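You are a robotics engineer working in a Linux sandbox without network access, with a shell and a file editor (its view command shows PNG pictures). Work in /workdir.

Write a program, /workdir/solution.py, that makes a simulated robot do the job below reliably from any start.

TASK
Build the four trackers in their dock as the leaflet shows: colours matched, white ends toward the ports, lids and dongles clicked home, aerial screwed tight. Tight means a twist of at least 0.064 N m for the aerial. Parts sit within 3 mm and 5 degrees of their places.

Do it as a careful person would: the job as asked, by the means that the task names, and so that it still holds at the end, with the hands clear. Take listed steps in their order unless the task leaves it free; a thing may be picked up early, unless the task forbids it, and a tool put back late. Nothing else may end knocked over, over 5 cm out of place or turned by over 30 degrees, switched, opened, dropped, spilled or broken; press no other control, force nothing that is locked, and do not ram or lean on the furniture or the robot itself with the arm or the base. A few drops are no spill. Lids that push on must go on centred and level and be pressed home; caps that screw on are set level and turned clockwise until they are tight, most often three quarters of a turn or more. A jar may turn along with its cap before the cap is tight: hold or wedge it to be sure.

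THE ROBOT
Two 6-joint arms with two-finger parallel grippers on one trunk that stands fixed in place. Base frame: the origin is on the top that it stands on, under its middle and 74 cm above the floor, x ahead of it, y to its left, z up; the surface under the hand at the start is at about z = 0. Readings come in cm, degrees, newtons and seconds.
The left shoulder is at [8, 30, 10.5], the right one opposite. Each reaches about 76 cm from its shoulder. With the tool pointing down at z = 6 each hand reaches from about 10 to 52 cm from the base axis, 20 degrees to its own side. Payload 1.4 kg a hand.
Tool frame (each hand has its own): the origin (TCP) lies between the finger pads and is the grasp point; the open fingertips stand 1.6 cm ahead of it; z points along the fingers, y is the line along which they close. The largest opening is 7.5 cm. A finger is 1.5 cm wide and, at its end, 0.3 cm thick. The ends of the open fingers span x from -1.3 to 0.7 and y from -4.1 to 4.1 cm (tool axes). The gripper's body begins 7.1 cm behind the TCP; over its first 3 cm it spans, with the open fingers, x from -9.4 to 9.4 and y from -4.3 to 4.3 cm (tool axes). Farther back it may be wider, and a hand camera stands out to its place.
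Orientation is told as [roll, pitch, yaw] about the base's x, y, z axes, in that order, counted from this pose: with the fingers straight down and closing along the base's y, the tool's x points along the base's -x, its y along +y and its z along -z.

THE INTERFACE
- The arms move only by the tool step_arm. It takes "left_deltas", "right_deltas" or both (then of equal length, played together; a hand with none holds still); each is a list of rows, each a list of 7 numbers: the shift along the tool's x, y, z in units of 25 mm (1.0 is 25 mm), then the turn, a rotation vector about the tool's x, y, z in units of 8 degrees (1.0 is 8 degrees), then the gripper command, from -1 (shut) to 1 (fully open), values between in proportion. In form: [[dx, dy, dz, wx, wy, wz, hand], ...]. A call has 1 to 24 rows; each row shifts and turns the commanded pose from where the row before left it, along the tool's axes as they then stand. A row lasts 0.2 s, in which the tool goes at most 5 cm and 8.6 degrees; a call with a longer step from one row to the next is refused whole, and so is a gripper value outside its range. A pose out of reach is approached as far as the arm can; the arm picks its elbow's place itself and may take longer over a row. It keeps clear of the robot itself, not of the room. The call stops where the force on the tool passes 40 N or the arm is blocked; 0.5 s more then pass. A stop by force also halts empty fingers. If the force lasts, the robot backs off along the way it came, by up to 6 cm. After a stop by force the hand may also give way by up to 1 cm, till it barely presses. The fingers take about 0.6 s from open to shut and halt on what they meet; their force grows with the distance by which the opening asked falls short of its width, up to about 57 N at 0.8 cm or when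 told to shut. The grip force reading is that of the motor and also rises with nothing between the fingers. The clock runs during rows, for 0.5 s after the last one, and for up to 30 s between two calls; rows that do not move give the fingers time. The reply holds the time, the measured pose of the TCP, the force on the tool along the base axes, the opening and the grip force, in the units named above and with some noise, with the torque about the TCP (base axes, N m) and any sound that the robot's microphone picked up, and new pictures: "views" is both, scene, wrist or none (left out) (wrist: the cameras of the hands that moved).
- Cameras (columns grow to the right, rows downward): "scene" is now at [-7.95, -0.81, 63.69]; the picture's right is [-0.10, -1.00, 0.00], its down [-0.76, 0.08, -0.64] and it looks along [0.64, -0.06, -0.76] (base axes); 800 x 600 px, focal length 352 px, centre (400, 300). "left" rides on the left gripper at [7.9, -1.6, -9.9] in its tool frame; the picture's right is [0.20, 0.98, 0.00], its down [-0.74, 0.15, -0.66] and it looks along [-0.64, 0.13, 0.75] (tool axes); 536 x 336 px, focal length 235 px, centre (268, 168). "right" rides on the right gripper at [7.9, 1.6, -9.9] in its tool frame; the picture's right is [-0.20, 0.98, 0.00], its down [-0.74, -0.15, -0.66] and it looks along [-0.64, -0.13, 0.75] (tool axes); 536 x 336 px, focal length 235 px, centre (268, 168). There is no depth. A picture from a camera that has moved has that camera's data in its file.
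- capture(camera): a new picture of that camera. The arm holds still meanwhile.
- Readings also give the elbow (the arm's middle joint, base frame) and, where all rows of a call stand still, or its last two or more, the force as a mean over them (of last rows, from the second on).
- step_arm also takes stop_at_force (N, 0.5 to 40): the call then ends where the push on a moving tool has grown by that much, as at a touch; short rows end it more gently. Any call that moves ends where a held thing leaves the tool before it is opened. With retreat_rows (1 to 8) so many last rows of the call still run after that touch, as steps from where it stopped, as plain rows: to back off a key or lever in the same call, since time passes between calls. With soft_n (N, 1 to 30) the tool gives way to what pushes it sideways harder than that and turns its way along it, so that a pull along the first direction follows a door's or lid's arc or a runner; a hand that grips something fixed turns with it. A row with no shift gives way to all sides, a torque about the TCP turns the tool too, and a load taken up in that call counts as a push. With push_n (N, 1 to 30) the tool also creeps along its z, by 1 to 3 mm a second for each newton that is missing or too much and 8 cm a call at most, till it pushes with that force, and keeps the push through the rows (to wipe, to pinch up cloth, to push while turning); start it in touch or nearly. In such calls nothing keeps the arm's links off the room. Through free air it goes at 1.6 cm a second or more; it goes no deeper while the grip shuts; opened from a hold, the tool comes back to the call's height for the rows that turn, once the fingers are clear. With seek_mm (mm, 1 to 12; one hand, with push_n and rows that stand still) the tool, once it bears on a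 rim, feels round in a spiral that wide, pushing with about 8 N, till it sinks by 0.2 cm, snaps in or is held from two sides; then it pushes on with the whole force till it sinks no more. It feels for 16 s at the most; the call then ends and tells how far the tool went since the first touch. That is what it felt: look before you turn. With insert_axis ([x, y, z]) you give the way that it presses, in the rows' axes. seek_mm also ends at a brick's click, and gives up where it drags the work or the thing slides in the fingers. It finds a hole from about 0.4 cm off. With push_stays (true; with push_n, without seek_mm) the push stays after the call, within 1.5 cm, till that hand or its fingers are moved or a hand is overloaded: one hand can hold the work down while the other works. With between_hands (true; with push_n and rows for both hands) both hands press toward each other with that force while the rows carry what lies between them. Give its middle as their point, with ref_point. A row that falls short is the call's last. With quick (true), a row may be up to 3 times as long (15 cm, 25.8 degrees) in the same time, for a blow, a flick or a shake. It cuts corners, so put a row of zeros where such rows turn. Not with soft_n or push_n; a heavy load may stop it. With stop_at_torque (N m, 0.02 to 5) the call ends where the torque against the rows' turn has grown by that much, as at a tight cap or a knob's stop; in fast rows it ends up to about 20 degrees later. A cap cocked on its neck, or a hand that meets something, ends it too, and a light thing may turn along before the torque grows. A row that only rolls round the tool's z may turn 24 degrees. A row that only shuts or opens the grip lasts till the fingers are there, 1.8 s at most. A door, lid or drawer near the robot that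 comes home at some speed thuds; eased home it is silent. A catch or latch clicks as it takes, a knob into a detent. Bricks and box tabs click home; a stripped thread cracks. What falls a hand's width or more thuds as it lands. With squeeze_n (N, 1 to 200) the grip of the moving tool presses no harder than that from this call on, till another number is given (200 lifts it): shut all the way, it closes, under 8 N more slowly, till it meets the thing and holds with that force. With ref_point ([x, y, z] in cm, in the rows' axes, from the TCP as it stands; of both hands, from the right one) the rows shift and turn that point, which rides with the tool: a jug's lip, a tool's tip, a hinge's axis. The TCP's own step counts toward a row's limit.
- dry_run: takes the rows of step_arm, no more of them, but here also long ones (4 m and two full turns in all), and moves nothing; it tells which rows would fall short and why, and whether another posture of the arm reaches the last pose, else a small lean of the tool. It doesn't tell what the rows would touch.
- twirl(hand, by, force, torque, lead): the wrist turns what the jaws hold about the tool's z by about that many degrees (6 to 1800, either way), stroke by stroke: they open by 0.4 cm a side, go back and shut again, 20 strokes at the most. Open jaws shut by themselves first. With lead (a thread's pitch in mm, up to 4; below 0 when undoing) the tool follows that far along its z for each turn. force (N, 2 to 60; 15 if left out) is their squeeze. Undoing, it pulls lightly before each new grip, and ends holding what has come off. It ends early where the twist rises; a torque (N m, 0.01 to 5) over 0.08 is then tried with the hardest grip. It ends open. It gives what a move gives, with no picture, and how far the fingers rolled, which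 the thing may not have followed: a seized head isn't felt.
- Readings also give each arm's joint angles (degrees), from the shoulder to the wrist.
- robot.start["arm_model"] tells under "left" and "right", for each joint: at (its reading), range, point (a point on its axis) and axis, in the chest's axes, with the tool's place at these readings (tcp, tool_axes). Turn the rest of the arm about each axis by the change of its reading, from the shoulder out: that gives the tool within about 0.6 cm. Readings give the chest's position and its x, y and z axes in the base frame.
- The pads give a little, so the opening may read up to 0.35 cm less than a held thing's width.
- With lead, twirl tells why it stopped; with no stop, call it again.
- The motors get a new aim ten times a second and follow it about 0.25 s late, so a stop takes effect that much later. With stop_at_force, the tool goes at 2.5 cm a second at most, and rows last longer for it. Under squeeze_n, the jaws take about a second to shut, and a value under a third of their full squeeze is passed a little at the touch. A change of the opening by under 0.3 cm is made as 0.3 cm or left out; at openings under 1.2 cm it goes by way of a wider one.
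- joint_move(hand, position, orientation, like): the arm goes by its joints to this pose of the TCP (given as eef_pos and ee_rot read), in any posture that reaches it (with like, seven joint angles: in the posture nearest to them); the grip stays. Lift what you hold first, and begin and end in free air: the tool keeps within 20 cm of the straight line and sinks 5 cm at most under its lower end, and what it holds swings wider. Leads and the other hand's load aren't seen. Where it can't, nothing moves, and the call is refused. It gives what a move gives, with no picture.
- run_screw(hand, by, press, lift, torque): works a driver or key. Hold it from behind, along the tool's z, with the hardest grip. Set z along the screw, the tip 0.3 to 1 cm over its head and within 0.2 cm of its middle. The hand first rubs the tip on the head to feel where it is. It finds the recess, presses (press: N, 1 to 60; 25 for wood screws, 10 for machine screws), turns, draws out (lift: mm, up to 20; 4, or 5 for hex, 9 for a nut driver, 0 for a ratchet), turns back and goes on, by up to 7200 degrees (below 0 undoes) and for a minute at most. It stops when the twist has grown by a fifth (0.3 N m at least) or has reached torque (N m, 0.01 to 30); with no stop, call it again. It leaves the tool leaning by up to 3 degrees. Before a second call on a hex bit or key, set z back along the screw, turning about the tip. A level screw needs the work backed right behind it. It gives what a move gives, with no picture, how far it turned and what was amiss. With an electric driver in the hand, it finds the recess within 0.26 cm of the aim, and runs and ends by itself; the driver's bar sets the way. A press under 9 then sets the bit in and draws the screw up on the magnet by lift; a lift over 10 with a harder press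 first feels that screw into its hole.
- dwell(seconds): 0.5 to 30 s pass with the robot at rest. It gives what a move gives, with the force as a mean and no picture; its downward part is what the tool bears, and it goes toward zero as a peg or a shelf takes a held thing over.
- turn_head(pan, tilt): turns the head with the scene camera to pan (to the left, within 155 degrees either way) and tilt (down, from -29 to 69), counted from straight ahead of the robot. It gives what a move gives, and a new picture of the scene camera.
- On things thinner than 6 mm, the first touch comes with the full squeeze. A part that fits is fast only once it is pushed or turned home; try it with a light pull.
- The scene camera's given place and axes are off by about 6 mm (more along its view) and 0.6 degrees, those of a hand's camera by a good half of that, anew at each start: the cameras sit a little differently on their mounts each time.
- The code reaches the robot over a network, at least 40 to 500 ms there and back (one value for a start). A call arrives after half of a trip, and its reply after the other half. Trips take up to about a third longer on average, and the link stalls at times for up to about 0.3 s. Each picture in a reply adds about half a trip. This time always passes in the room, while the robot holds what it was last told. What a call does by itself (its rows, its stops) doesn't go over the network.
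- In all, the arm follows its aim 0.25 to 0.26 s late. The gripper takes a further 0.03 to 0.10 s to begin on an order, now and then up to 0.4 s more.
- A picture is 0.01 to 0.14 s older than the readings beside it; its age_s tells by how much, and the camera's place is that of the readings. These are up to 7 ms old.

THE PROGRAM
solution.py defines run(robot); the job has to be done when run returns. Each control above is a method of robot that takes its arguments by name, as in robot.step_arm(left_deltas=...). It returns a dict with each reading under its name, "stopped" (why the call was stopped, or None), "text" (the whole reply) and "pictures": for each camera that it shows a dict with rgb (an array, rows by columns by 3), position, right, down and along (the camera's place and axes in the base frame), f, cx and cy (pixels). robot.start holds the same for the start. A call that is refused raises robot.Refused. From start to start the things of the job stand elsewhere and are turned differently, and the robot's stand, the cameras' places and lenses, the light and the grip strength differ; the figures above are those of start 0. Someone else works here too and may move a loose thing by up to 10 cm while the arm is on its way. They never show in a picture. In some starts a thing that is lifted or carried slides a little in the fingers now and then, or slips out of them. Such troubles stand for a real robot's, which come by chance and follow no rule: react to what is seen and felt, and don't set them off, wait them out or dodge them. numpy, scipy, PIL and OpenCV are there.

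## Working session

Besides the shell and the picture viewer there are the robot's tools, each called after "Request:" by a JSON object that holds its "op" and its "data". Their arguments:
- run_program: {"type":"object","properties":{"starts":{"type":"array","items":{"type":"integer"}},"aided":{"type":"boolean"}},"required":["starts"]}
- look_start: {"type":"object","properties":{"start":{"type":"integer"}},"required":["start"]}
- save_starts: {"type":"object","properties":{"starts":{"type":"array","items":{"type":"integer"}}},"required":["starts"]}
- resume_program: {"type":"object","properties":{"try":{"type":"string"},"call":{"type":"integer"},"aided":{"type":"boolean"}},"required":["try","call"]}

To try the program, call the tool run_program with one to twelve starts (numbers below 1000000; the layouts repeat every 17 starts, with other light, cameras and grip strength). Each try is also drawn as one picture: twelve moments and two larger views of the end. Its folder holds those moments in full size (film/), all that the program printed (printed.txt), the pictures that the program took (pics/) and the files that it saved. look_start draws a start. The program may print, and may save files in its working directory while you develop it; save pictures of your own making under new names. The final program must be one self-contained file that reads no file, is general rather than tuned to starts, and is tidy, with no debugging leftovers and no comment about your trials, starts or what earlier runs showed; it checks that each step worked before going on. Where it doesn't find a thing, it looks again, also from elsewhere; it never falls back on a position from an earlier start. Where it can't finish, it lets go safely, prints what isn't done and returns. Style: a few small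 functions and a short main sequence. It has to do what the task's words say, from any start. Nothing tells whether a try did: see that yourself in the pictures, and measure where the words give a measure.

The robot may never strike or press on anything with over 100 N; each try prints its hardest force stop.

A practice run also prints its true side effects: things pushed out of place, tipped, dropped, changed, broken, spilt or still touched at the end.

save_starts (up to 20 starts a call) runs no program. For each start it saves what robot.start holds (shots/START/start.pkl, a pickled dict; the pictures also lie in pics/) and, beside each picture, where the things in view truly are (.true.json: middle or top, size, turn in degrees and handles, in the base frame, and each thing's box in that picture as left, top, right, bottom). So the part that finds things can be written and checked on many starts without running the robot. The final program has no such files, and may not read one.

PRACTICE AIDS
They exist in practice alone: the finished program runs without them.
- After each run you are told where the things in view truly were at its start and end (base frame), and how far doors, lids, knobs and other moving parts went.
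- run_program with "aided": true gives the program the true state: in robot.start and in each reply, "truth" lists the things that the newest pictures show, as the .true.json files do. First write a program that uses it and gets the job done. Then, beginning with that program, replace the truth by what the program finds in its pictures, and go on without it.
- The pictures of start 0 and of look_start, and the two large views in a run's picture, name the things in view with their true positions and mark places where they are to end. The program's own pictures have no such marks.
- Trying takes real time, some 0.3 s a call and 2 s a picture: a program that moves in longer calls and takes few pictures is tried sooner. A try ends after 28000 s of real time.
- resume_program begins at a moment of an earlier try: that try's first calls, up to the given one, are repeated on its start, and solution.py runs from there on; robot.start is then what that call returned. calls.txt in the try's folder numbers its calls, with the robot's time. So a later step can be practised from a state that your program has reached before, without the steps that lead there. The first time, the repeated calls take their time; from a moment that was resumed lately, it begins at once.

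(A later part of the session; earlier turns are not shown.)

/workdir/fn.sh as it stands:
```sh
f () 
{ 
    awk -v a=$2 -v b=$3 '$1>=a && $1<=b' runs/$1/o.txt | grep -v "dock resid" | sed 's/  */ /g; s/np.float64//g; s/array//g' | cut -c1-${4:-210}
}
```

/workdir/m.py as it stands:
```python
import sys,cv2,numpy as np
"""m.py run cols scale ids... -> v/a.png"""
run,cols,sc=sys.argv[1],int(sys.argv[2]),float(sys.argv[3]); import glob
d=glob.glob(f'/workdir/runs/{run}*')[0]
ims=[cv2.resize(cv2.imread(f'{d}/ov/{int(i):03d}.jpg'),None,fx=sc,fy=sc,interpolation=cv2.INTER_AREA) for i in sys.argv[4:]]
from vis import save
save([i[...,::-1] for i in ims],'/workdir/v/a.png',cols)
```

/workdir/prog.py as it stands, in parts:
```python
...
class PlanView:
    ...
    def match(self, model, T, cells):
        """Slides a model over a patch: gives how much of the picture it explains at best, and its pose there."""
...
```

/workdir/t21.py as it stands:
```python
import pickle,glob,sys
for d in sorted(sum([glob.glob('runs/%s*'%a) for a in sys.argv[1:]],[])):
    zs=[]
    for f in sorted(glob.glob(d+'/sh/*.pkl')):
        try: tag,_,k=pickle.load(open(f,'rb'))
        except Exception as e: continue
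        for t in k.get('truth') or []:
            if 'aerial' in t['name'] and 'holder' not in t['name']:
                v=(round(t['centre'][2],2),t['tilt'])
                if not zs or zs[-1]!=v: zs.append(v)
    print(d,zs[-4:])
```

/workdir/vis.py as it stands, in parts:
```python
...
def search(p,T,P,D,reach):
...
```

```bash
cd /workdir; python3 t21.py 059; . ./fn.sh; f 059_start243 425 450 250; echo; f 059_start243 455 516 170
```

```text
runs/059_start243 [(4.9, 0), (7.2, 0), (7.0, 0), (6.9, 0)]
runs/059_start244 [(7.2, 0), (7.0, 0), (6.9, 0)]
runs/059_start246 [(4.9, 0), (7.2, 0), (7.0, 0), (6.9, 0)]
runs/059_start247 [(6.9, 0)]
runs/059_start248 [(8.8, 1), (7.2, 0), (7.0, 0), (6.9, 0)]
runs/059_start249 [(8.6, 0), (7.2, 0), (7.0, 0), (6.9, 0)]
 441 1161 touch True 4
 442 1162 gauge 1.00 mm [0.1, -0.1, -0.0] deg [-0.4, -0.0, -0.0] true-est in dock [-0.3, 0.7, 0.1] tilt 8/8 im106 held [ 0.21 -0.02 2.75] tilt 9
 443 1164 !! stand_up it does not stand up in the fingers
 443 1164 !! install it does not stand up in the fingers
 443 1164 PRINT Trying again: it does not stand up in the fingers.
 443 1164 recover
 444 1166 set down [29.5 0. 2.2]

 460 1219 survey 5 dock mm [2.0, -0.9, 0.0] deg [0.0, 0.0, -0.4] gdon:0.80 ydon:0.76 bdon:0.68 rdon:0.68 rac:0.42
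 460 1219 === install ('dongle', 'green') 3.5 real 781s
 460 1219 plan 0.2s right ('dongle', 'green') [29.2 -0. 2.2] q0.80 yaw 0 tilt 0 0 cost 1.5 [3.5 4.4] 
 461 1228 notice im110 gone [] new []
 462 1231 straddle q0.87 mm [1.1, -0.8, 0.1] deg [-0.0, 0.0, -0.8] im111
 463 1233 land True 0 open 3.6 mm [0.4, 0.3, -0.8] deg [-0.2, -0.1, -0.1] z/cmd 0.8/1.5/1N
 463 1233 straddle moved mm [1.1, -0.8, 0.1] deg [-0.0, 0.0, -0.8] true-est [-0.3, 1.3, 0.1] yaw 0/2 tilt 0 landed mm [0.4, 0.3, -0.8] deg [-0.2, -0.1, -0.1]
 465 1236 took w 1.12 of 1.18 38.9
 466 1241 sight 1.00 mm [-0.4, -0.1, -0.3] deg [-0.2, -0.0, 0.0] true-est in dock [1.1, -0.8, 0.5] tilt 1/0 im112 
 467 1243 sight 0.00 LOW mm [-0.0, 0.0, -0.0] deg [-0.0, -0.0, -0.0] true-est in dock [0.9, -0.6, 0.7] tilt 1/0 im113 
 467 1243 sight 0.25 LOW mm [-0.0, 0.0, -0.0] deg [-0.0, -0.0, -0.0] true-est in dock [0.9, -0.6, 0.7] tilt 1/0 im114 
 468 1246 sight 0.00 LOW mm [-0.0, 0.0, -0.0] deg [-0.0, -0.0, -0.0] true-est in dock [0.9, -0.3, 0.9] tilt 0/0 im115 
 468 1246 sight 0.67 mm [2.3, -0.1, 0.1] deg [-0.1, -8.8, -0.0] true-est in dock [-1.4, -0.3, 0.8] tilt 0/9 im116 
 470 1257 feel_in False mm [-0.5, -0.7, 8.2] deg [0.4, 0.6, 0.1]
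 471 1258 gauge 0.88 mm [-2.3, -0.0, 0.9] deg [-0.0, 6.4, 0.1] true-est in dock [0.8, 0.0, 0.3] tilt 10/7 im117 held [-0.08 -0.02 2.7 ] tilt 3
 473 1261 sight 1.00 mm [-0.1, -0.1, -0.0] deg [-0.2, 0.1, 0.0] true-est in dock [0.3, -0.5, -0.8] tilt 10/8 im118 
 474 1264 sight 0.00 LOW mm [0.0, 0.0, 0.0] deg [0.0, -0.0, -0.0] true-est in dock [1.2, -0.6, -0.3] tilt 3/1 im119 
 474 1264 sight 0.50 mm [0.0, 0.0, 0.0] deg [0.0, -0.0, -0.0] true-est in dock [1.2, -0.6, -0.3] tilt 3/1 im120 
 475 1266 sight 0.00 LOW mm [0.0, 0.0, 0.0] deg [0.0, -0.0, -0.0] true-est in dock [0.7, 0.1, -0.2] tilt 2/0 im121 
 475 1266 sight 1.00 mm [4.0, -0.1, 0.8] deg [-0.1, -15.2, -0.1] true-est in dock [-3.3, 0.2, -1.1] tilt 2/16 im122 
 477 1278 feel_in False mm [-0.2, -1.4, 9.2] deg [0.8, 0.5, -0.2]
 478 1278 gauge 1.00 mm [-3.6, -0.1, -0.5] deg [0.1, 14.6, 0.2] true-est in dock [0.7, 0.2, 0.2] tilt 18/15 im123 held [-0.15 -0.05 2.76] tilt 3
 480 1282 sight 1.00 mm [-0.3, -0.1, -0.1] deg [-0.1, 0.5, 0.0] true-est in dock [0.7, 0.3, 0.4] tilt 19/17 im124 
 481 1284 sight 1.00 mm [0.1, -0.1, 0.1] deg [-0.1, 0.3, 0.0] true-est in dock [0.0, 0.6, 0.2] tilt 2/1 im125 
 482 1286 sight 0.00 LOW mm [0.0, 0.0, 0.0] deg [-0.0, 0.0, -0.0] true-est in dock [0.1, 0.3, 0.3] tilt 2/0 im126 
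 482 1286 sight 0.73 mm [-6.9, 0.1, 2.9] deg [0.3, 31.7, 0.3] true-est in dock [7.1, 0.2, -2.6] tilt 2/32 im127 
 484 1298 feel_in False mm [5.4, -4.0, 6.2] deg [-0.5, -0.7, -0.4]
 485 1299 gauge 0.00 LOW mm [0.0, 0.0, 0.0] deg [-0.0, 0.0, -0.0] true-est in dock [8.0, 0.4, 2.7] tilt 30/1 im128 held [ 0.57 -0.05 2.49] tilt -29
 487 1302 sight 0.11 LOW mm [0.0, 0.0, 0.0] deg [-0.0, 0.0, -0.0] true-est in dock [8.3, -0.7, 2.5] tilt 31/2 im129 
 487 1302 sight 0.78 mm [7.1, 0.1, 2.3] deg [0.2, -25.2, -0.2] true-est in dock [1.3, -0.8, 0.1] tilt 31/27 im130 
 488 1306 sight 0.70 mm [-0.1, 0.1, -0.1] deg [0.1, 0.0, -0.0] true-est in dock [0.3, 0.1, -0.8] tilt 5/1 im131 
 489 1308 sight 0.00 LOW mm [0.0, -0.0, 0.0] deg [-0.0, -0.0, 0.0] true-est in dock [0.6, -0.8, -0.4] tilt 5/0 im132 
 489 1308 sight 0.00 LOW mm [0.0, -0.0, 0.0] deg [-0.0, -0.0, 0.0] true-est in dock [0.6, -0.8, -0.4] tilt 5/0 im133 
 491 1319 feel_in False mm [-3.6, -1.0, 5.6] deg [0.2, 1.0, 0.2]
 492 1320 gauge 0.71 mm [-2.8, -0.0, 3.6] deg [0.1, 6.0, -0.0] true-est in dock [3.0, -0.4, -3.7] tilt 4/7 im134 held [ 0.11 -0.02 2.27] tilt -10
 494 1323 sight 0.67 mm [1.8, 0.2, -0.7] deg [0.2, -1.5, -0.1] true-est in dock [1.3, -0.1, -3.4] tilt 3/6 im135 
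 495 1326 sight 0.00 LOW mm [0.0, -0.0, 0.0] deg [0.0, 0.0, 0.0] true-est in dock [1.6, -0.7, -2.5] tilt 9/1 im136 
 495 1326 sight 1.00 mm [0.2, 0.1, 0.1] deg [0.2, 6.7, -0.1] true-est in dock [1.4, -0.8, -2.6] tilt 9/7 im137 
 496 1329 sight 0.00 LOW mm [0.0, 0.0, 0.0] deg [0.0, -0.0, -0.0] true-est in dock [2.4, -0.5, -2.3] tilt 16/0 im138 
 496 1329 sight 0.00 LOW mm [0.0, 0.0, 0.0] deg [0.0, -0.0, -0.0] true-est in dock [2.4, -0.5, -2.3] tilt 16/0 im139 
 498 1340 feel_in False mm [-1.7, 0.5, 10.4] deg [0.9, 0.8, -0.1]
 499 1341 gauge 0.00 LOW mm [0.0, 0.0, 0.0] deg [0.0, -0.0, -0.0] true-est in dock [2.4, -0.5, -3.1] tilt 15/1 im140 held [-0.07 0.01 2.37] tilt -15
 501 1344 sight 0.86 mm [0.0, 0.1, 0.0] deg [0.1, -0.1, -0.0] true-est in dock [2.4, -0.9, -2.8] tilt 15/1 im141 
 502 1346 sight 0.00 LOW mm [0.0, 0.0, 0.0] deg [-0.0, -0.0, 0.0] true-est in dock [2.1, -1.0, -2.2] tilt 16/0 im142 
 502 1346 sight 0.00 LOW mm [0.0, 0.0, 0.0] deg [-0.0, -0.0, 0.0] true-est in dock [2.1, -1.0, -2.2] tilt 16/0 im143 
 503 1349 sight 0.00 LOW mm [0.0, 0.0, 0.0] deg [-0.0, -0.0, 0.0] true-est in dock [2.3, -0.7, -2.4] tilt 16/0 im144 
 503 1349 sight 0.00 LOW mm [0.0, 0.0, 0.0] deg [-0.0, -0.0, 0.0] true-est in dock [2.3, -0.7, -2.4] tilt 16/0 im145 
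 505 1360 feel_in False mm [-2.5, 0.8, 12.0] deg [1.0, 1.2, 0.1]
 506 1361 gauge 0.00 LOW mm [0.0, 0.0, 0.0] deg [-0.0, -0.0, 0.0] true-est in dock [1.6, -0.9, -3.0] tilt 15/2 im146 held [-0.08 0.01 2.37] tilt -15
 508 1364 sight 0.67 mm [-0.1, 0.0, -0.1] deg [0.1, 0.0, -0.0] true-est in dock [2.0, -0.9, -2.8] tilt 15/1 im147 
 509 1367 sight 0.00 LOW mm [-0.0, -0.0, 0.0] deg [0.0, 0.0, -0.0] true-est in dock [2.2, -0.7, -2.2] tilt 16/0 im148 
 509 1367 sight 0.00 LOW mm [-0.0, -0.0, 0.0] deg [0.0, 0.0, -0.0] true-est in dock [2.2, -0.7, -2.2] tilt 16/0 im149 
 510 1369 sight 0.00 LOW mm [-0.0, -0.0, 0.0] deg [0.0, 0.0, -0.0] true-est in dock [2.0, -0.7, -2.9] tilt 16/0 im150 
 510 1369 sight 0.00 LOW mm [-0.0, -0.0, 0.0] deg [0.0, 0.0, -0.0] true-est in dock [2.0, -0.7, -2.9] tilt 16/0 im151 
 512 1380 feel_in False mm [-2.5, -0.5, 11.1] deg [0.7, 1.1, 0.1]
 513 1381 gauge 0.00 LOW mm [-0.0, -0.0, 0.0] deg [0.0, 0.0, -0.0] true-est in dock [2.0, -0.7, -3.0] tilt 15/1 im152 held [-0.07 0.02 2.37] tilt -15
 515 1384 sight 0.67 mm [0.0, 0.0, -0.0] deg [0.1, -0.0, -0.0] true-est in dock [2.3, -0.6, -3.1] tilt 15/1 im153 
 515 1384 !! install it does not go in
 515 1384 PRINT Trying again: it does not go in.
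 515 1384 recover
 516 1386 set down [27. 0. 2.2]
```

```bash
cd /workdir; . ./fn.sh; f 059_start243 375 441 190 | grep -v "^ *[0-9]* [0-9]* land"; python3 m.py 059_start243 3 .5 112 113 116 119 122 126
```

```text
 393 1098 touch True 4
 394 1099 gauge 1.00 mm [0.0, -0.1, 0.0] deg [-0.2, -0.1, -0.1] true-est in dock [-0.5, 0.5, 0.1] tilt 9/9 im104 held [ 0.18 -0.01 2.75] tilt 9
 417 1130 touch True 4
 418 1130 gauge 1.00 mm [0.1, -0.2, 0.1] deg [-0.2, -0.0, -0.0] true-est in dock [0.0, 0.6, 0.1] tilt 8/8 im105 held [ 0.2 -0.01 2.74] tilt 9
 441 1161 touch True 4
```

View /workdir/v/a.png

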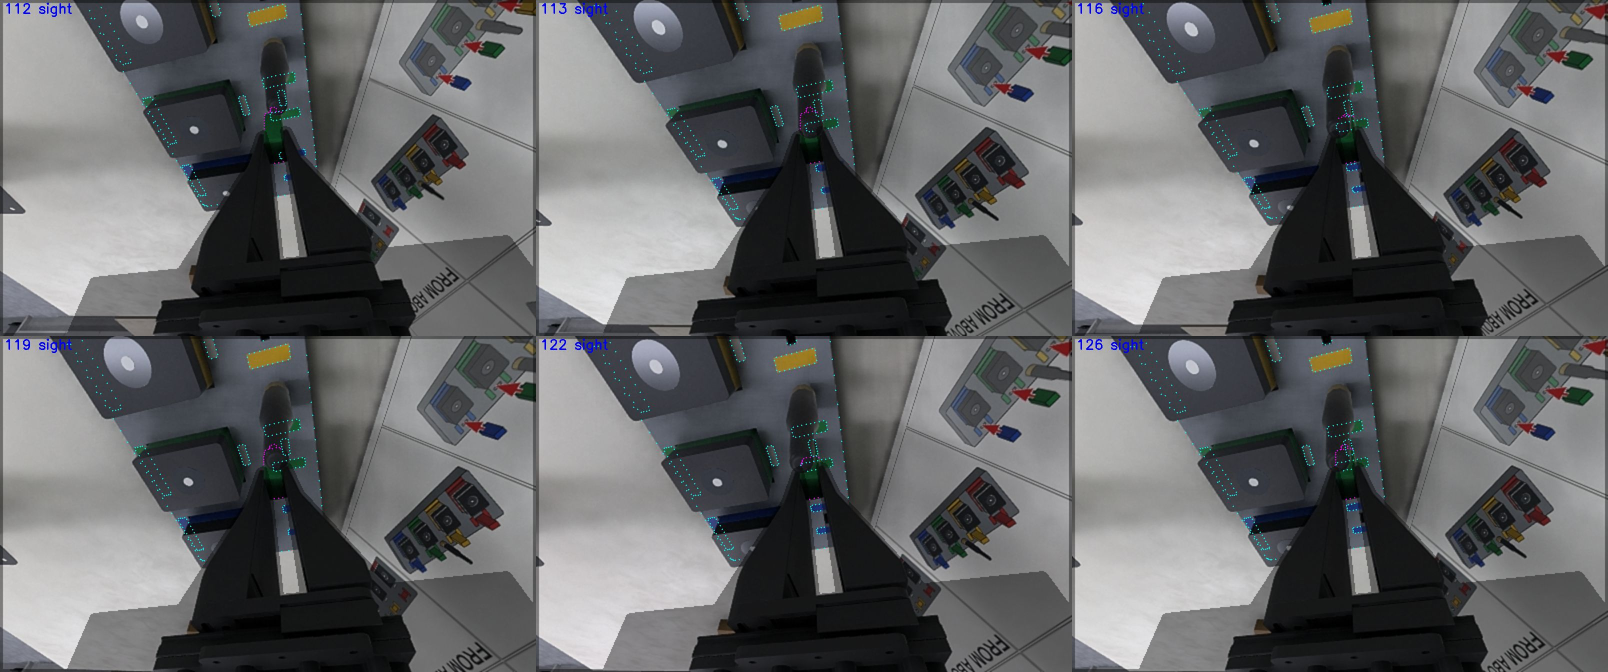

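```bash
cd /workdir; . ./fn.sh; f 059_start243 355 372 200; echo ...; f 059_start243 535 632 150 | grep -v " land \| straddle" | cut -c1-130 | awk 'NR<40'
```

```text
 369 1067 touch True 4
 370 1068 gauge 1.00 mm [0.1, -12.5, 7.8] deg [-56.6, -0.1, 0.0] true-est in dock [-0.6, 0.4, 0.1] tilt 9/9 im103 held [ 0.18 -0.01 2.75] tilt 10
...
 543 1464 took w 1.12 of 1.18 39.2
 558 1487 touch True 5
 559 1488 gauge 0.78 mm [-14.1, -0.1, 17.7] deg [0.1, 71.2, -0.1] true-est in dock [0.1, 0.9, -0.2] tilt 3/4 im159 held [ 0.62 -0.
 561 1494 sight 0.75 mm [0.0, -0.1, -0.1] deg [-0.0, -0.3, 0.1] true-est in dock [1.2, 0.0, -0.4] tilt 1/1 im160 
 562 1497 sight 0.00 LOW mm [0.0, 0.0, 0.0] deg [0.0, -0.0, -0.0] true-est in dock [1.8, -0.3, -0.5] tilt 1/0 im161 
 562 1497 sight 0.25 LOW mm [0.0, 0.0, 0.0] deg [0.0, -0.0, -0.0] true-est in dock [1.8, -0.3, -0.5] tilt 1/0 im162 
 563 1500 sight 0.44 LOW mm [0.0, 0.0, 0.0] deg [0.0, -0.0, -0.0] true-est in dock [1.6, -0.1, -0.6] tilt 1/0 im163 
 563 1500 sight 0.78 mm [-9.1, 0.1, 6.1] deg [0.2, 40.0, -0.2] true-est in dock [10.7, -0.3, -6.6] tilt 1/40 im164 
 566 1512 feel_in False mm [13.7, -17.6, 12.9] deg [-4.1, -1.5, -0.8]
 567 1513 gauge 0.09 LOW mm [0.0, -0.0, 0.0] deg [0.0, -0.0, 0.0] true-est in dock [13.2, -0.1, 2.0] tilt 41/4 im165 held [ 1.49 -
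 569 1516 sight 0.52 mm [1.6, -0.1, 5.4] deg [-0.2, 0.4, -0.1] true-est in dock [12.2, -1.2, -3.6] tilt 41/5 im166 
 570 1519 sight 0.00 LOW mm [-0.0, 0.0, 0.0] deg [-0.0, 0.0, 0.0] true-est in dock [11.5, -0.4, -3.1] tilt 40/1 im167 
 570 1519 sight 0.00 LOW mm [-0.0, 0.0, 0.0] deg [-0.0, 0.0, 0.0] true-est in dock [11.5, -0.4, -3.1] tilt 40/1 im168 
 571 1522 sight 0.00 LOW mm [-0.0, 0.0, 0.0] deg [-0.0, 0.0, 0.0] true-est in dock [11.0, -0.3, -3.4] tilt 39/0 im169 
 571 1522 sight 0.00 LOW mm [-0.0, 0.0, 0.0] deg [-0.0, 0.0, 0.0] true-est in dock [11.0, -0.3, -3.4] tilt 39/0 im170 
 573 1533 feel_in False mm [1.6, 4.2, 9.5] deg [1.3, -0.3, 0.1]
 574 1534 gauge 0.67 mm [-1.2, -0.1, -1.4] deg [-0.1, 8.0, -0.1] true-est in dock [12.4, -0.4, -1.5] tilt 40/8 im171 held [ 1.17 -
 576 1537 sight 0.00 LOW mm [0.0, 0.0, 0.0] deg [0.0, -0.0, -0.0] true-est in dock [12.1, -0.2, -1.5] tilt 40/7 im172 
 576 1537 sight 0.00 LOW mm [0.0, 0.0, 0.0] deg [0.0, -0.0, -0.0] true-est in dock [12.1, -0.2, -1.5] tilt 40/7 im173 
 577 1540 sight 0.00 LOW mm [0.0, 0.0, 0.0] deg [0.0, -0.0, -0.0] true-est in dock [12.5, -0.8, -0.2] tilt 47/1 im174 
 577 1540 sight 0.00 LOW mm [0.0, 0.0, 0.0] deg [0.0, -0.0, -0.0] true-est in dock [12.5, -0.8, -0.2] tilt 47/1 im175 
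 578 1542 sight 0.00 LOW mm [0.0, 0.0, 0.0] deg [0.0, -0.0, -0.0] true-est in dock [11.8, -0.3, 0.3] tilt 47/0 im176 
 578 1542 sight 0.00 LOW mm [0.0, 0.0, 0.0] deg [0.0, -0.0, -0.0] true-est in dock [11.8, -0.3, 0.3] tilt 47/0 im177 
 580 1554 feel_in True mm [0.5, 2.0, 5.5] deg [0.6, 0.3, -0.2]
 585 1562 click False 4 mm [2.5, -0.1, 5.6] deg [1.0, -0.7, -0.6]
 587 1564 sight 0.00 LOW mm [0.0, 0.0, 0.0] deg [0.0, -0.0, -0.0] true-est in dock [13.1, -0.3, 1.3] tilt 51/2 im178 
 587 1564 sight 0.00 LOW mm [0.0, 0.0, 0.0] deg [0.0, -0.0, -0.0] true-est in dock [13.1, -0.3, 1.3] tilt 51/2 im179 
 588 1567 sight 0.00 LOW mm [0.0, 0.0, 0.0] deg [0.0, -0.0, -0.0] true-est in dock [13.1, -0.1, 0.7] tilt 50/1 im180 
 588 1567 sight 0.00 LOW mm [0.0, 0.0, 0.0] deg [0.0, -0.0, -0.0] true-est in dock [13.1, -0.1, 0.7] tilt 50/1 im181 
 589 1570 sight 0.00 LOW mm [0.0, 0.0, 0.0] deg [0.0, -0.0, -0.0] true-est in dock [12.8, -0.6, 1.3] tilt 50/1 im182 
 589 1570 sight 0.00 LOW mm [0.0, 0.0, 0.0] deg [0.0, -0.0, -0.0] true-est in dock [12.8, -0.6, 1.3] tilt 50/1 im183 
 591 1581 feel_in True mm [-0.0, 1.8, 4.8] deg [0.3, 0.6, -0.3]
 596 1589 click False 4 mm [5.3, 0.1, 3.3] deg [0.5, -0.6, -0.4]
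 598 1592 sight 0.00 LOW mm [0.0, 0.0, 0.0] deg [0.0, -0.0, -0.0] true-est in dock [14.8, -0.8, 2.5] tilt 55/1 im184 
 598 1592 sight 0.00 LOW mm [0.0, 0.0, 0.0] deg [0.0, -0.0, -0.0] true-est in dock [14.8, -0.8, 2.5] tilt 55/1 im185 
 599 1594 sight 0.00 LOW mm [0.0, 0.0, 0.0] deg [0.0, -0.0, -0.0] true-est in dock [14.0, -0.3, 1.9] tilt 55/1 im186 
 599 1594 sight 0.00 LOW mm [0.0, 0.0, 0.0] deg [0.0, -0.0, -0.0] true-est in dock [14.0, -0.3, 1.9] tilt 55/1 im187 
 600 1597 sight 0.00 LOW mm [0.0, 0.0, 0.0] deg [0.0, -0.0, -0.0] true-est in dock [14.0, 0.3, 1.8] tilt 55/0 im188 
 600 1597 sight 0.00 LOW mm [0.0, 0.0, 0.0] deg [0.0, -0.0, -0.0] true-est in dock [14.0, 0.3, 1.8] tilt 55/0 im189 
```

```bash
cd /workdir; . ./fn.sh; f 059_start247 262 292 200; echo ...; f 059_start247 415 482 150 | grep -v " land \| straddle" | cut -c1-130 | awk 'NR<36'
```

```text
 263 860 sight 0.81 mm [-0.0, -1.7, -1.0] deg [-0.6, -0.1, -0.0] true-est in dock [-0.1, 0.6, 1.4] tilt 1/1 im75 
 264 862 sight 0.94 mm [0.0, 0.1, 0.0] deg [0.0, -0.1, -0.1] true-est in dock [-0.5, 0.3, 1.7] tilt 0/0 im76 
 265 864 sight 0.97 mm [-0.0, 0.0, 0.0] deg [0.0, -0.0, -0.1] true-est in dock [-0.1, 0.6, 1.3] tilt 1/1 im77 
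 267 876 feel_in False mm [-5.5, 1.0, 6.2] deg [-0.1, 0.7, -0.4]
 269 878 sight 0.81 mm [-0.0, -0.2, -0.1] deg [-0.1, 0.1, 0.1] true-est in dock [0.2, 0.5, 1.6] tilt 1/1 im78 
 270 881 sight 1.00 mm [0.0, 0.1, -0.0] deg [0.2, 0.0, -0.1] true-est in dock [-0.1, 0.1, 1.3] tilt 1/1 im79 
 271 883 sight 0.94 mm [0.0, 0.0, 0.0] deg [-0.0, 0.0, -0.0] true-est in dock [-0.6, 0.1, 1.9] tilt 1/1 im80 
 273 894 feel_in False mm [-5.3, 0.2, 6.7] deg [-0.6, 0.5, -0.2]
 275 897 dock not seen im81
 275 897 !! sight the dock is not where it was
 275 897 !! install the dock is not where it was
 275 897 PRINT Trying again: the dock is not where it was.
 275 897 recover
 276 898 set down [32. 3. 0.79]
 286 927 FALLEN 8.3s ('battery', None) merit 0.40 table [31.9 3.29 0.79] up [0. 0. 1.] from [-0. 0.] true-est [0.0, -1.9, 0.2] yaw 0/1 tilt 0 im82 im83 im84
 292 952 survey 10 dock mm [-0.3, 1.9, 0.0] deg [0.0, 0.0, 0.2] bat:0.91 lid:0.97 lid:0.97 lid:0.91 lid:0.89 gdon:0.85 ydon:0.80 rdon:0.80 bdon:0.77 rac:0.73
 292 952 === install ('battery', None) 10.5 real 553s
 292 952 plan 0.2s right ('battery', None) [31.8 3.3 0.7] q0.91 yaw 90 tilt -8 -8 cost 3.1 [10.5 -2.4] 
...
 415 1252 touch True 5
 416 1253 gauge 1.00 mm [0.4, -16.4, 20.4] deg [-80.9, -0.1, -0.1] true-est in dock [0.0, 1.6, 0.0] tilt 9/8 im123 held [-0.46 0.0
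 418 1256 sight 1.00 mm [-0.0, 0.1, -0.1] deg [0.1, 0.1, 0.0] true-est in dock [0.4, 1.6, 0.3] tilt 1/1 im124 
 419 1259 sight 1.00 mm [-0.0, -0.0, 0.0] deg [-0.1, 0.0, -0.0] true-est in dock [0.1, 1.4, -0.3] tilt 1/1 im125 
 420 1261 sight 1.00 mm [0.0, 0.0, 0.0] deg [0.1, -0.0, 0.0] true-est in dock [-0.5, 1.2, -0.2] tilt 1/1 im126 
 422 1273 feel_in False mm [4.8, -9.8, 8.4] deg [-1.8, -1.3, -0.1]
 423 1274 gauge 0.94 mm [0.0, 9.5, 1.0] deg [4.5, 0.1, -0.0] true-est in dock [-0.3, 3.5, -0.3] tilt 20/3 im127 held [0.47 0.04 2.
 425 1277 sight 0.90 mm [0.0, -0.3, -0.4] deg [1.2, -0.0, -0.0] true-est in dock [-0.3, 2.8, 0.5] tilt 21/4 im128 
 426 1279 sight 0.95 mm [-0.0, -0.0, -0.0] deg [-0.2, 0.1, -0.0] true-est in dock [-0.1, 2.7, 0.1] tilt 17/1 im129 
 427 1282 sight 0.95 mm [0.0, 0.1, -0.0] deg [0.2, -0.0, -0.0] true-est in dock [-0.6, 3.2, 0.7] tilt 17/0 im130 
 429 1293 feel_in False mm [0.6, -5.4, 6.6] deg [-1.1, -0.2, 0.0]
 430 1294 gauge 1.00 mm [0.1, 1.9, 2.1] deg [15.1, 0.2, 0.1] true-est in dock [-0.3, 3.7, -0.9] tilt 20/14 im131 held [0.58 0.05 2
 432 1298 sight 1.00 mm [0.1, 0.1, -0.1] deg [0.2, -0.0, 0.0] true-est in dock [0.2, 3.2, -0.8] tilt 20/15 im132 
 433 1300 sight 0.95 mm [0.0, -0.1, 0.0] deg [-0.3, -0.0, -0.0] true-est in dock [0.3, 3.1, -0.5] tilt 6/1 im133 
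 434 1303 sight 0.95 mm [0.0, -0.0, -0.0] deg [-0.1, -0.0, -0.0] true-est in dock [0.5, 3.1, -0.1] tilt 6/1 im134 
 436 1314 feel_in True mm [0.8, -1.5, 6.6] deg [-0.4, -0.5, 0.4]
 440 1320 > step_arm None ["right hand out of reach, approached as far as the arm can: row 4 (row 4: the arm would meet the robot'
 440 1320 anchor: tool off command mm [-99.0, -14.2, -39.5] deg [4.3, -22.5, -4.0] lean 27.7
 442 1323 click False 5 mm [-0.6, -0.6, 5.7] deg [-0.1, -0.5, -0.1]
 444 1325 sight 1.00 mm [0.0, 0.2, -0.2] deg [0.6, -0.0, -0.0] true-est in dock [-0.0, 3.0, 0.3] tilt 9/1 im135 
 445 1328 sight 1.00 mm [0.0, 0.1, 0.0] deg [0.4, -0.0, -0.0] true-est in dock [0.3, 3.4, 0.2] tilt 8/0 im136 
 446 1330 sight 1.00 mm [0.0, 0.0, 0.0] deg [0.2, -0.0, -0.0] true-est in dock [-0.2, 2.7, 0.4] tilt 8/1 im137 
 448 1342 feel_in True mm [1.3, -1.2, 7.0] deg [-0.5, -0.2, 0.3]
 452 1348 > step_arm None ["right hand out of reach, approached as far as the arm can: row 2 (row 2: the arm would meet the robot'
 452 1348 anchor: tool off command mm [-101.3, -15.8, -40.5] deg [4.7, -23.8, -4.3] lean 29.6
 454 1350 click False 5 mm [1.1, -2.9, 6.2] deg [-0.4, -0.4, -0.3]
 456 1353 sight 0.90 mm [-0.2, -0.0, -1.5] deg [-1.9, 0.2, 0.0] true-est in dock [0.5, 2.0, 2.2] tilt 11/2 im138 
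 457 1355 sight 0.95 mm [-0.1, -0.1, 0.1] deg [-0.4, 0.2, 0.0] true-est in dock [0.3, 1.6, 1.6] tilt 13/0 im139 
 458 1358 sight 1.00 mm [-0.1, -0.0, -0.1] deg [-0.2, 0.1, 0.0] true-est in dock [-0.2, 1.2, 1.8] tilt 13/0 im140 
 460 1369 feel_in False mm [-5.2, -8.9, 7.8] deg [-1.9, 1.1, 0.2]
 461 1370 gauge 1.00 mm [0.1, 1.3, 0.9] deg [-2.5, -0.1, -0.1] true-est in dock [0.1, 3.1, 0.9] tilt 12/4 im141 held [0.75 0.04 2.
 463 1373 sight 0.95 mm [0.0, 0.1, -0.1] deg [0.1, -0.0, -0.0] true-est in dock [0.4, 2.5, 0.5] tilt 13/4 im142 
 464 1376 sight 0.95 mm [0.0, 0.1, -0.0] deg [0.2, -0.0, -0.0] true-est in dock [-0.4, 2.5, 1.3] tilt 16/0 im143 
 465 1378 sight 0.95 mm [0.0, 0.0, -0.0] deg [0.1, 0.0, -0.0] true-est in dock [0.5, 2.7, 0.8] tilt 16/0 im144 
 467 1389 feel_in True mm [2.1, 0.1, 5.6] deg [-0.6, -0.6, 0.1]
```

```bash
cd /workdir; . ./fn.sh; f 059_start247 396 414 200 | grep "plan\|===\|took"; f 059_start247 482 540 150 | grep -v " land \| straddle" | cut -c1-150 | awk 'NR<30'; python3 m.py 059_start247 3 .5 123 126 127 131 134 81
```

```text
 398 1226 took w 1.70 of 1.78 42.5
 482 1423 set down [29.5 3. 2.2]
 492 1449 FALLEN 8.8s ('dongle', 'red') merit 0.63 table [29.67 4.13 0.59] up [ 0. -1. 0.] from [0. 1.] true-est [-0.7, -1.3, 0.1] yaw 178/-1 tilt 90 
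 498 1475 survey 5 dock mm [-0.2, 2.0, 0.0] deg [0.0, 0.0, 0.2] rdon:0.91 gdon:0.84 ydon:0.81 bdon:0.80 rac:0.73
 498 1475 === install ('dongle', 'red') -10.5 real 994s
 498 1475 plan 0.3s left ('dongle', 'red') [29.4 4.2 0.6] q0.91 yaw 270 tilt 66 -16 cost 6.0 [-10.5 4.4] 
 499 1486 notice im153 gone [] new []
 503 1494 took w 1.70 of 1.78 44.7
 514 1515 touch True 4
 515 1516 gauge 1.00 mm [-0.1, 17.0, 18.9] deg [82.2, 0.2, 0.1] true-est in dock [1.8, 0.1, -0.1] tilt 1/1 im155 held [ 0.9 -0.01 2.87] tilt -16
 516 1518 wander 0.1s [[88.0, 34.0, 67.0, 76.0, 103.0, 80.0], [76.0, 10.0, 59.0, 54.0, 87.0, 46.0], [75.0, 13.0, 94.0, 56.0, 83.0, -21.0]]
 517 1524 sight 0.83 mm [0.1, -0.0, -0.3] deg [-0.8, -0.1, -0.0] true-est in dock [0.1, -1.0, 1.1] tilt 2/2 im156 
 518 1526 sight 1.00 mm [-0.0, -0.0, 0.0] deg [0.0, 0.0, 0.1] true-est in dock [-0.1, -1.2, 0.9] tilt 1/0 im157 
 519 1529 sight 1.00 mm [-0.0, -0.0, -0.0] deg [-0.1, -0.0, 0.0] true-est in dock [0.0, -0.8, 0.8] tilt 1/0 im158 
 521 1540 feel_in True mm [0.1, 1.8, 4.3] deg [0.2, 0.1, 0.2]
 523 1544 > step_arm None ['heard: snap'] {'left': [-1.2, -1.8, 15.1]}
 524 1545 click True 2 mm [0.3, 1.5, -0.2] deg [0.4, 0.3, 0.0]
 527 1549 INSPECT ('dongle', 'red') ok agreed 1.00 mm [-0.1, 0.7, -0.7] deg [0.0, 0.0, 0.1] TRUE off [-0.3, -0.2, -0.0] yaw -180 tilt 0 im159
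 527 1549 === install ('dongle', 'yellow') -3.5 real 1043s
 527 1549 plan 0.4s right ('dongle', 'yellow') [ 44.2 -40.2 0.5] q0.81 yaw 270 tilt -90 0 cost 7.3 [-3.5 4.4] 
 529 1558 notice im160 gone [] new []
 534 1567 took w 1.70 of 1.78 41.8
```

View /workdir/v/a.png

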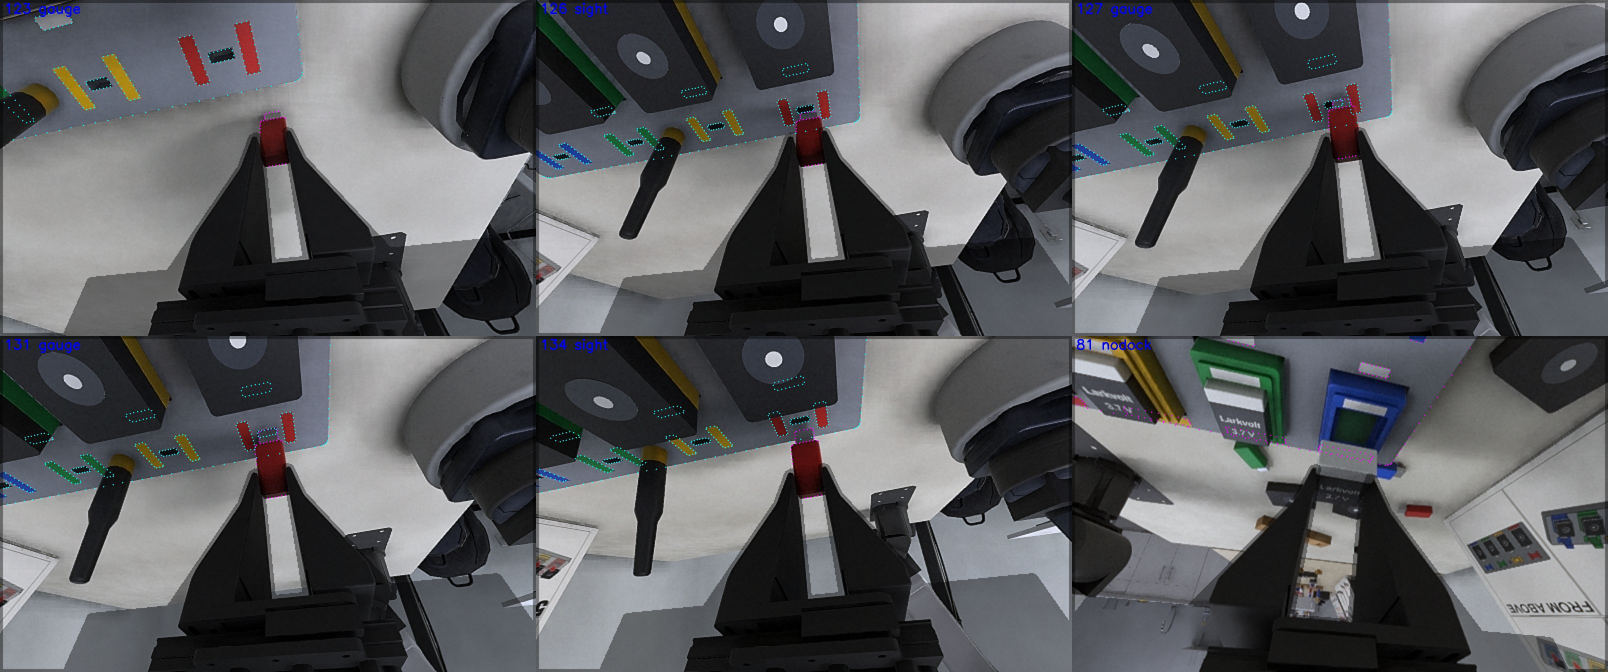

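```bash
cd /workdir; cat > t29.py <<'EOF'
import glob,re,sys
tot={}
for d in sorted(sum((glob.glob('runs/%s*/o.txt'%p) for p in sys.argv[2:]),[])):
    kind=None; seq=[]; 
    def flush():
        if kind and seq:
            first=re.sub('[^TFcn]','',''.join(s[0] for s in seq))
            good=first in('T','Tc'); t=tot.setdefault(kind,[0,0]); t[0]+=1; t[1]+=good
            if not good and re.match(sys.argv[1],kind): print(d.split('/')[1],n0,plan,'|',' '.join(seq)[:230])
    for l in open(d):
        l=re.sub(' +',' ',l)
        if ' plan ' in l and 'SLIDE' not in l:
            flush(); seq=[]; m=re.search(r"(left|right) \('(\w+)', (\S+)\).* yaw (\S+) tilt (\S+) (\S+) cost (\S+)",l); kind=m[2]; plan=' '.join(m.group(1,3,4,5,6,7)); n0=l.split()[0]; last=''
        m=re.search(r' (?:sight|gauge) (\S+).*true-est in dock (\[.*?\]) tilt (\S+)',l)
        if m: last='a%s%s%s'%(m[1],m[2].replace(' ',''),m[3])
        m=re.search(r'feel_in (\w)\w+ mm (\[.*?\])',l)
        if m: seq.append(m[1]+m[2].replace(' ','')+'<'+last+'>'*1 if len(seq)<2 else m[1])
        m=re.search(r' click (\w)',l)
        if m: seq.append('c' if m[1]=='T' else 'n')
    flush()
print(tot)
EOF
python3 t29.py . 055 057 059
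```

```text
055_start230 65 left 'yellow' 270 -8 -8 0.7 | F[3.7,-2.9,5.4]<a0.80[0.0,-0.0,1.2]1/0> T[-0.4,0.0,-0.6]<a0.81[-0.6,-0.7,0.4]1/0>
055_start230 111 left 'blue' 270 -24 -24 7.0 | F[-0.4,-4.5,2.7]<a0.79[0.1,-0.1,0.8]0/1> T[-0.5,1.4,-0.2]<a0.80[0.1,-0.5,1.3]1/0>
055_start230 205 right None 0 0 0 0.0 | F[-3.3,-1.2,2.3]<a0.89[-0.0,-0.3,0.3]1/0> T[-1.0,0.9,0.3]<a0.93[0.5,0.1,0.8]1/1> c
055_start230 241 right None 0 -8 -8 1.5 | F[-5.9,-0.3,2.2]<a0.73[0.7,0.5,0.4]1/0> F[-4.9,-2.0,2.8]<a0.96[0.5,-0.2,0.1]1/0> F T c
055_start230 325 right 'yellow' 270 -90 0 7.1 | F[0.4,-3.4,6.6]<a0.72[0.2,1.4,-0.6]1/0> F[0.6,-0.1,8.1]<a0.64[0.3,3.7,-2.1]10/0> F T c
055_start231 248 right 'green' 270 -66 0 4.8 | F[0.5,4.7,6.1]<a1.00[0.1,0.4,-0.3]1/0> F[2.0,4.3,10.7]<a0.76[0.2,1.1,-2.0]2/0> T c
055_start233 245 right None 360 0 0 0.0 | F[-5.2,1.4,2.6]<a0.96[-0.9,0.5,0.1]1/0> T[0.3,-1.2,0.4]<a0.96[-0.8,0.5,0.3]1/0> c
055_start233 283 right None 270 -38 -38 18.2 | T[-2.2,1.2,2.0]<a0.77[-0.5,-1.4,0.7]0/0> n T c
055_start233 385 right 'yellow' 270 -78 0 5.3 | F[0.0,2.0,9.6]<a0.56[-1.3,-2.5,-0.4]11/0> F[0.2,-0.8,8.2]<a1.00[-0.7,-3.4,0.1]20/0> F F T c
055_start234 219 right None 0 0 0 0.0 | F[-3.5,0.1,2.0]<a0.79[0.8,0.6,0.3]1/0> T[0.8,-0.9,0.5]<a0.78[1.2,0.5,0.3]2/0> c
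055_start234 281 right None 270 -24 -24 5.4 | F[3.1,-0.2,1.9]<a0.84[0.4,0.2,1.3]0/0> T[1.1,-1.2,0.4]<a0.84[0.0,-0.1,1.0]0/0> c
055_start235 378 right 'yellow' 90 78 -16 7.4 | F[2.5,0.0,9.3]<a1.00[0.1,1.4,0.2]1/0> T[0.1,-0.8,6.0]<a1.00[-0.3,0.1,0.5]0/1> c
055_start235 418 right 'red' 90 66 -16 5.5 | F[0.0,-1.3,7.5]<a1.00[-0.1,1.6,-0.1]1/0> F[-0.3,-1.6,7.7]<a1.00[0.1,1.5,-1.1]1/0> F F F F F
055_start236 323 right 'yellow' 90 66 16 8.1 | F[0.7,-0.1,9.0]<a0.89[-0.7,-0.9,0.1]0/0> T[-0.5,0.6,4.5]<a0.93[-0.8,-1.5,0.8]0/0> c
055_start237 101 left 'red' 0 -16 -16 2.4 | F[-0.2,-6.0,3.5]<a0.66[-0.4,-0.8,1.6]0/0> T[0.5,-0.7,-1.4]<a0.73[-0.8,-0.2,1.1]1/1>
055_start237 195 right None 90 0 0 0.0 | T[0.2,-0.9,1.7]<a0.89[0.1,-0.2,0.8]1/0> n T c
055_start237 313 right 'green' 270 -66 0 5.0 | F[2.6,0.5,9.4]<a1.00[0.5,1.1,0.4]1/0> F[1.0,-1.0,8.3]<a1.00[0.1,0.1,0.8]1/0> F F T c
055_start237 373 right 'yellow' 270 -90 0 7.0 | F[6.9,-2.2,9.7]<a0.95[0.3,1.5,0.1]0/0> F[0.6,-0.2,8.2]<a1.00[0.3,0.7,1.0]2/0> F T c
055_start237 441 right 'red' 90 66 -8 4.9 | F[0.1,4.2,7.9]<a1.00[-0.7,0.4,2.0]2/0> T[-0.5,-1.7,5.0]<a1.00[-0.5,0.7,0.7]1/0> c
057_start238 376 right 'red' 90 66 0 4.5 | F[-0.7,-0.3,9.2]<a1.00[0.1,0.3,0.3]0/0> T[0.5,-0.1,5.5]<a0.79[-0.0,0.3,0.5]1/0> c
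057_start239 29 right None 225 0 0 0.0 | F[-1.0,1.4,7.5]<> T[-0.4,-0.1,4.0]<>
057_start239 319 right 'green' 90 66 0 5.0 | F[1.1,1.0,9.1]<a0.93[-0.8,-0.7,0.7]7/5> T[0.3,-0.7,4.8]<a1.00[-0.9,-0.2,1.0]1/0> c
057_start240 290 left 'green' 270 -66 -16 5.7 | F[-4.5,-18.7,3.5]<a1.00[-0.0,1.9,0.5]1/0> F[1.9,1.6,14.5]<a0.76[-0.1,7.7,-5.2]8/1> T c
057_start240 338 left 'yellow' 270 -57 -16 13.6 | F[1.9,-9.4,9.7]<a0.96[-0.5,1.4,0.3]0/0> T[-0.8,1.7,5.5]<a1.00[-0.6,0.5,1.1]1/0> c
057_start240 380 left 'blue' 90 57 -8 5.5 | F[-0.6,2.6,8.8]<a0.88[-0.3,1.3,0.9]0/0> F[-1.8,-1.3,8.4]<a0.92[-0.3,1.9,1.2]1/0> T c
057_start241 153 right 'yellow' 270 0 0 0.0 | F[-0.9,2.3,4.2]<a0.77[-0.2,-0.6,1.1]0/0> T[0.1,-0.1,-0.4]<a0.78[-0.0,-1.3,0.3]0/0>
057_start241 353 right 'red' 90 66 0 4.8 | F[0.9,-2.8,9.8]<a1.00[1.0,0.3,-0.7]0/0> T[0.2,0.8,5.7]<a1.00[0.7,-0.5,0.3]0/0> c
057_start241 521 left 'yellow' 0 66 -16 7.3 | T[-2.4,-1.2,6.4]<a0.78[-0.7,0.2,-0.9]9/0> n F T n F T n F T c
057_start241 608 right 'green' 270 -90 0 7.0 | F[-11.2,-1.7,9.6]<a1.00[0.7,1.2,-0.5]1/1> F[-9.8,-0.3,8.9]<a1.00[0.3,0.8,0.8]1/0> T c
057_start241 658 right 'blue' 90 66 0 4.8 | F[0.3,0.8,9.4]<a0.80[0.8,-1.5,-0.3]0/1> F[-1.2,-1.0,8.5]<a1.00[0.6,0.2,1.3]2/0> T c
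057_start242 533 right 'red' 270 -78 -8 5.6 | F[-0.5,-1.1,9.6]<a1.00[-1.0,1.1,-0.0]0/0> T[0.3,1.4,5.6]<a1.00[-0.3,0.7,0.4]1/0> c
057_start245 55 right None 360 -24 -24 6.5 | F[-0.5,-1.7,7.6]<> T[-1.8,-0.2,4.5]<>
059_start243 241 right None 0 0 0 0.1 | T[-1.4,-0.5,2.1]<a0.63[-0.3,-0.6,0.6]1/0> n T n T c
059_start243 460 right 'green' 0 0 0 1.5 | F[-0.5,-0.7,8.2]<a0.67[-1.4,-0.3,0.8]0/9> F[-0.2,-1.4,9.2]<a1.00[-3.3,0.2,-1.1]2/16> F F F F F
059_start243 533 right 'green' 0 66 -8 8.2 | F[13.7,-17.6,12.9]<a0.78[10.7,-0.3,-6.6]1/40> F[1.6,4.2,9.5]<a0.00[11.0,-0.3,-3.4]39/0> T n T n T n T n T n
059_start243 727 right 'yellow' 90 66 0 5.1 | F[1.1,-1.1,9.4]<a1.00[-0.1,1.2,0.2]1/0> T[-0.1,-0.8,6.8]<a1.00[-0.6,0.8,-0.7]1/0> c
059_start244 233 right None 180 0 0 0.0 | T[1.3,-0.1,2.1]<a0.98[-0.1,-0.7,0.4]1/0> n T c
059_start244 275 right 'blue' 270 -90 -8 6.9 | F[-2.2,2.1,10.3]<a1.00[0.6,2.2,-0.5]0/0> F[-0.5,-5.5,9.2]<a1.00[0.6,2.2,-0.5]0/0> T c
059_start244 380 right 'yellow' 90 66 -16 5.9 | F[2.0,-1.7,10.0]<a1.00[-0.0,1.6,0.2]0/0> F[0.6,0.7,8.8]<a0.95[-0.5,0.5,1.0]1/0> T c
059_start246 392 right 'green' 270 -90 0 7.2 | F[0.4,-3.6,9.0]<a1.00[-0.3,2.0,0.5]1/0> F[1.1,-1.0,9.0]<a1.00[-0.2,0.9,0.8]1/0> T c
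059_start247 163 left 'blue' 270 -24 -24 7.9 | F[-0.5,-3.9,2.6]<a0.75[-0.3,-0.5,1.2]1/1> T[-0.6,1.1,-1.1]<a0.75[-0.6,-0.0,1.3]0/1>
059_start247 256 left None 270 -24 -24 7.4 | F[-5.5,1.0,6.2]<a0.97[-0.1,0.6,1.3]1/1> F[-5.3,0.2,6.7]<a0.94[-0.6,0.1,1.9]1/1>
059_start247 308 right None 180 0 0 0.0 | T[-0.9,-2.0,2.6]<a0.93[0.6,-0.2,0.5]1/0> n T c
059_start247 349 right None 270 -8 -8 1.1 | T[1.2,1.6,1.6]<a0.90[-0.5,0.4,1.0]1/1> n T c
059_start247 393 right 'red' 270 -90 0 7.8 | F[4.8,-9.8,8.4]<a1.00[-0.5,1.2,-0.2]1/1> F[0.6,-5.4,6.6]<a0.95[-0.6,3.2,0.7]17/0> T n T n F T n F
059_start248 202 left None 90 -16 -16 5.1 | F[-6.4,3.3,4.1]<a0.76[0.7,-2.4,3.3]2/1> F[-7.1,-6.4,4.2]<a0.83[0.7,-2.1,3.4]3/1> F F T
059_start248 289 right None 270 0 0 0.0 | F[-1.7,4.4,1.3]<a0.96[0.5,-0.3,1.5]1/0> T[-0.3,-0.7,-0.5]<a0.87[0.4,-0.7,1.4]0/0> c
059_start249 240 left None 270 0 0 0.0 | F[4.5,-2.4,3.1]<a0.65[-0.4,0.0,0.2]1/0> T[0.7,1.1,0.7]<a0.78[0.2,-1.0,1.0]1/0> c
{'aerial': [21, 19], 'shell': [80, 75], 'battery': [81, 79], 'lid': [80, 67], 'dongle': [84, 58]}
```

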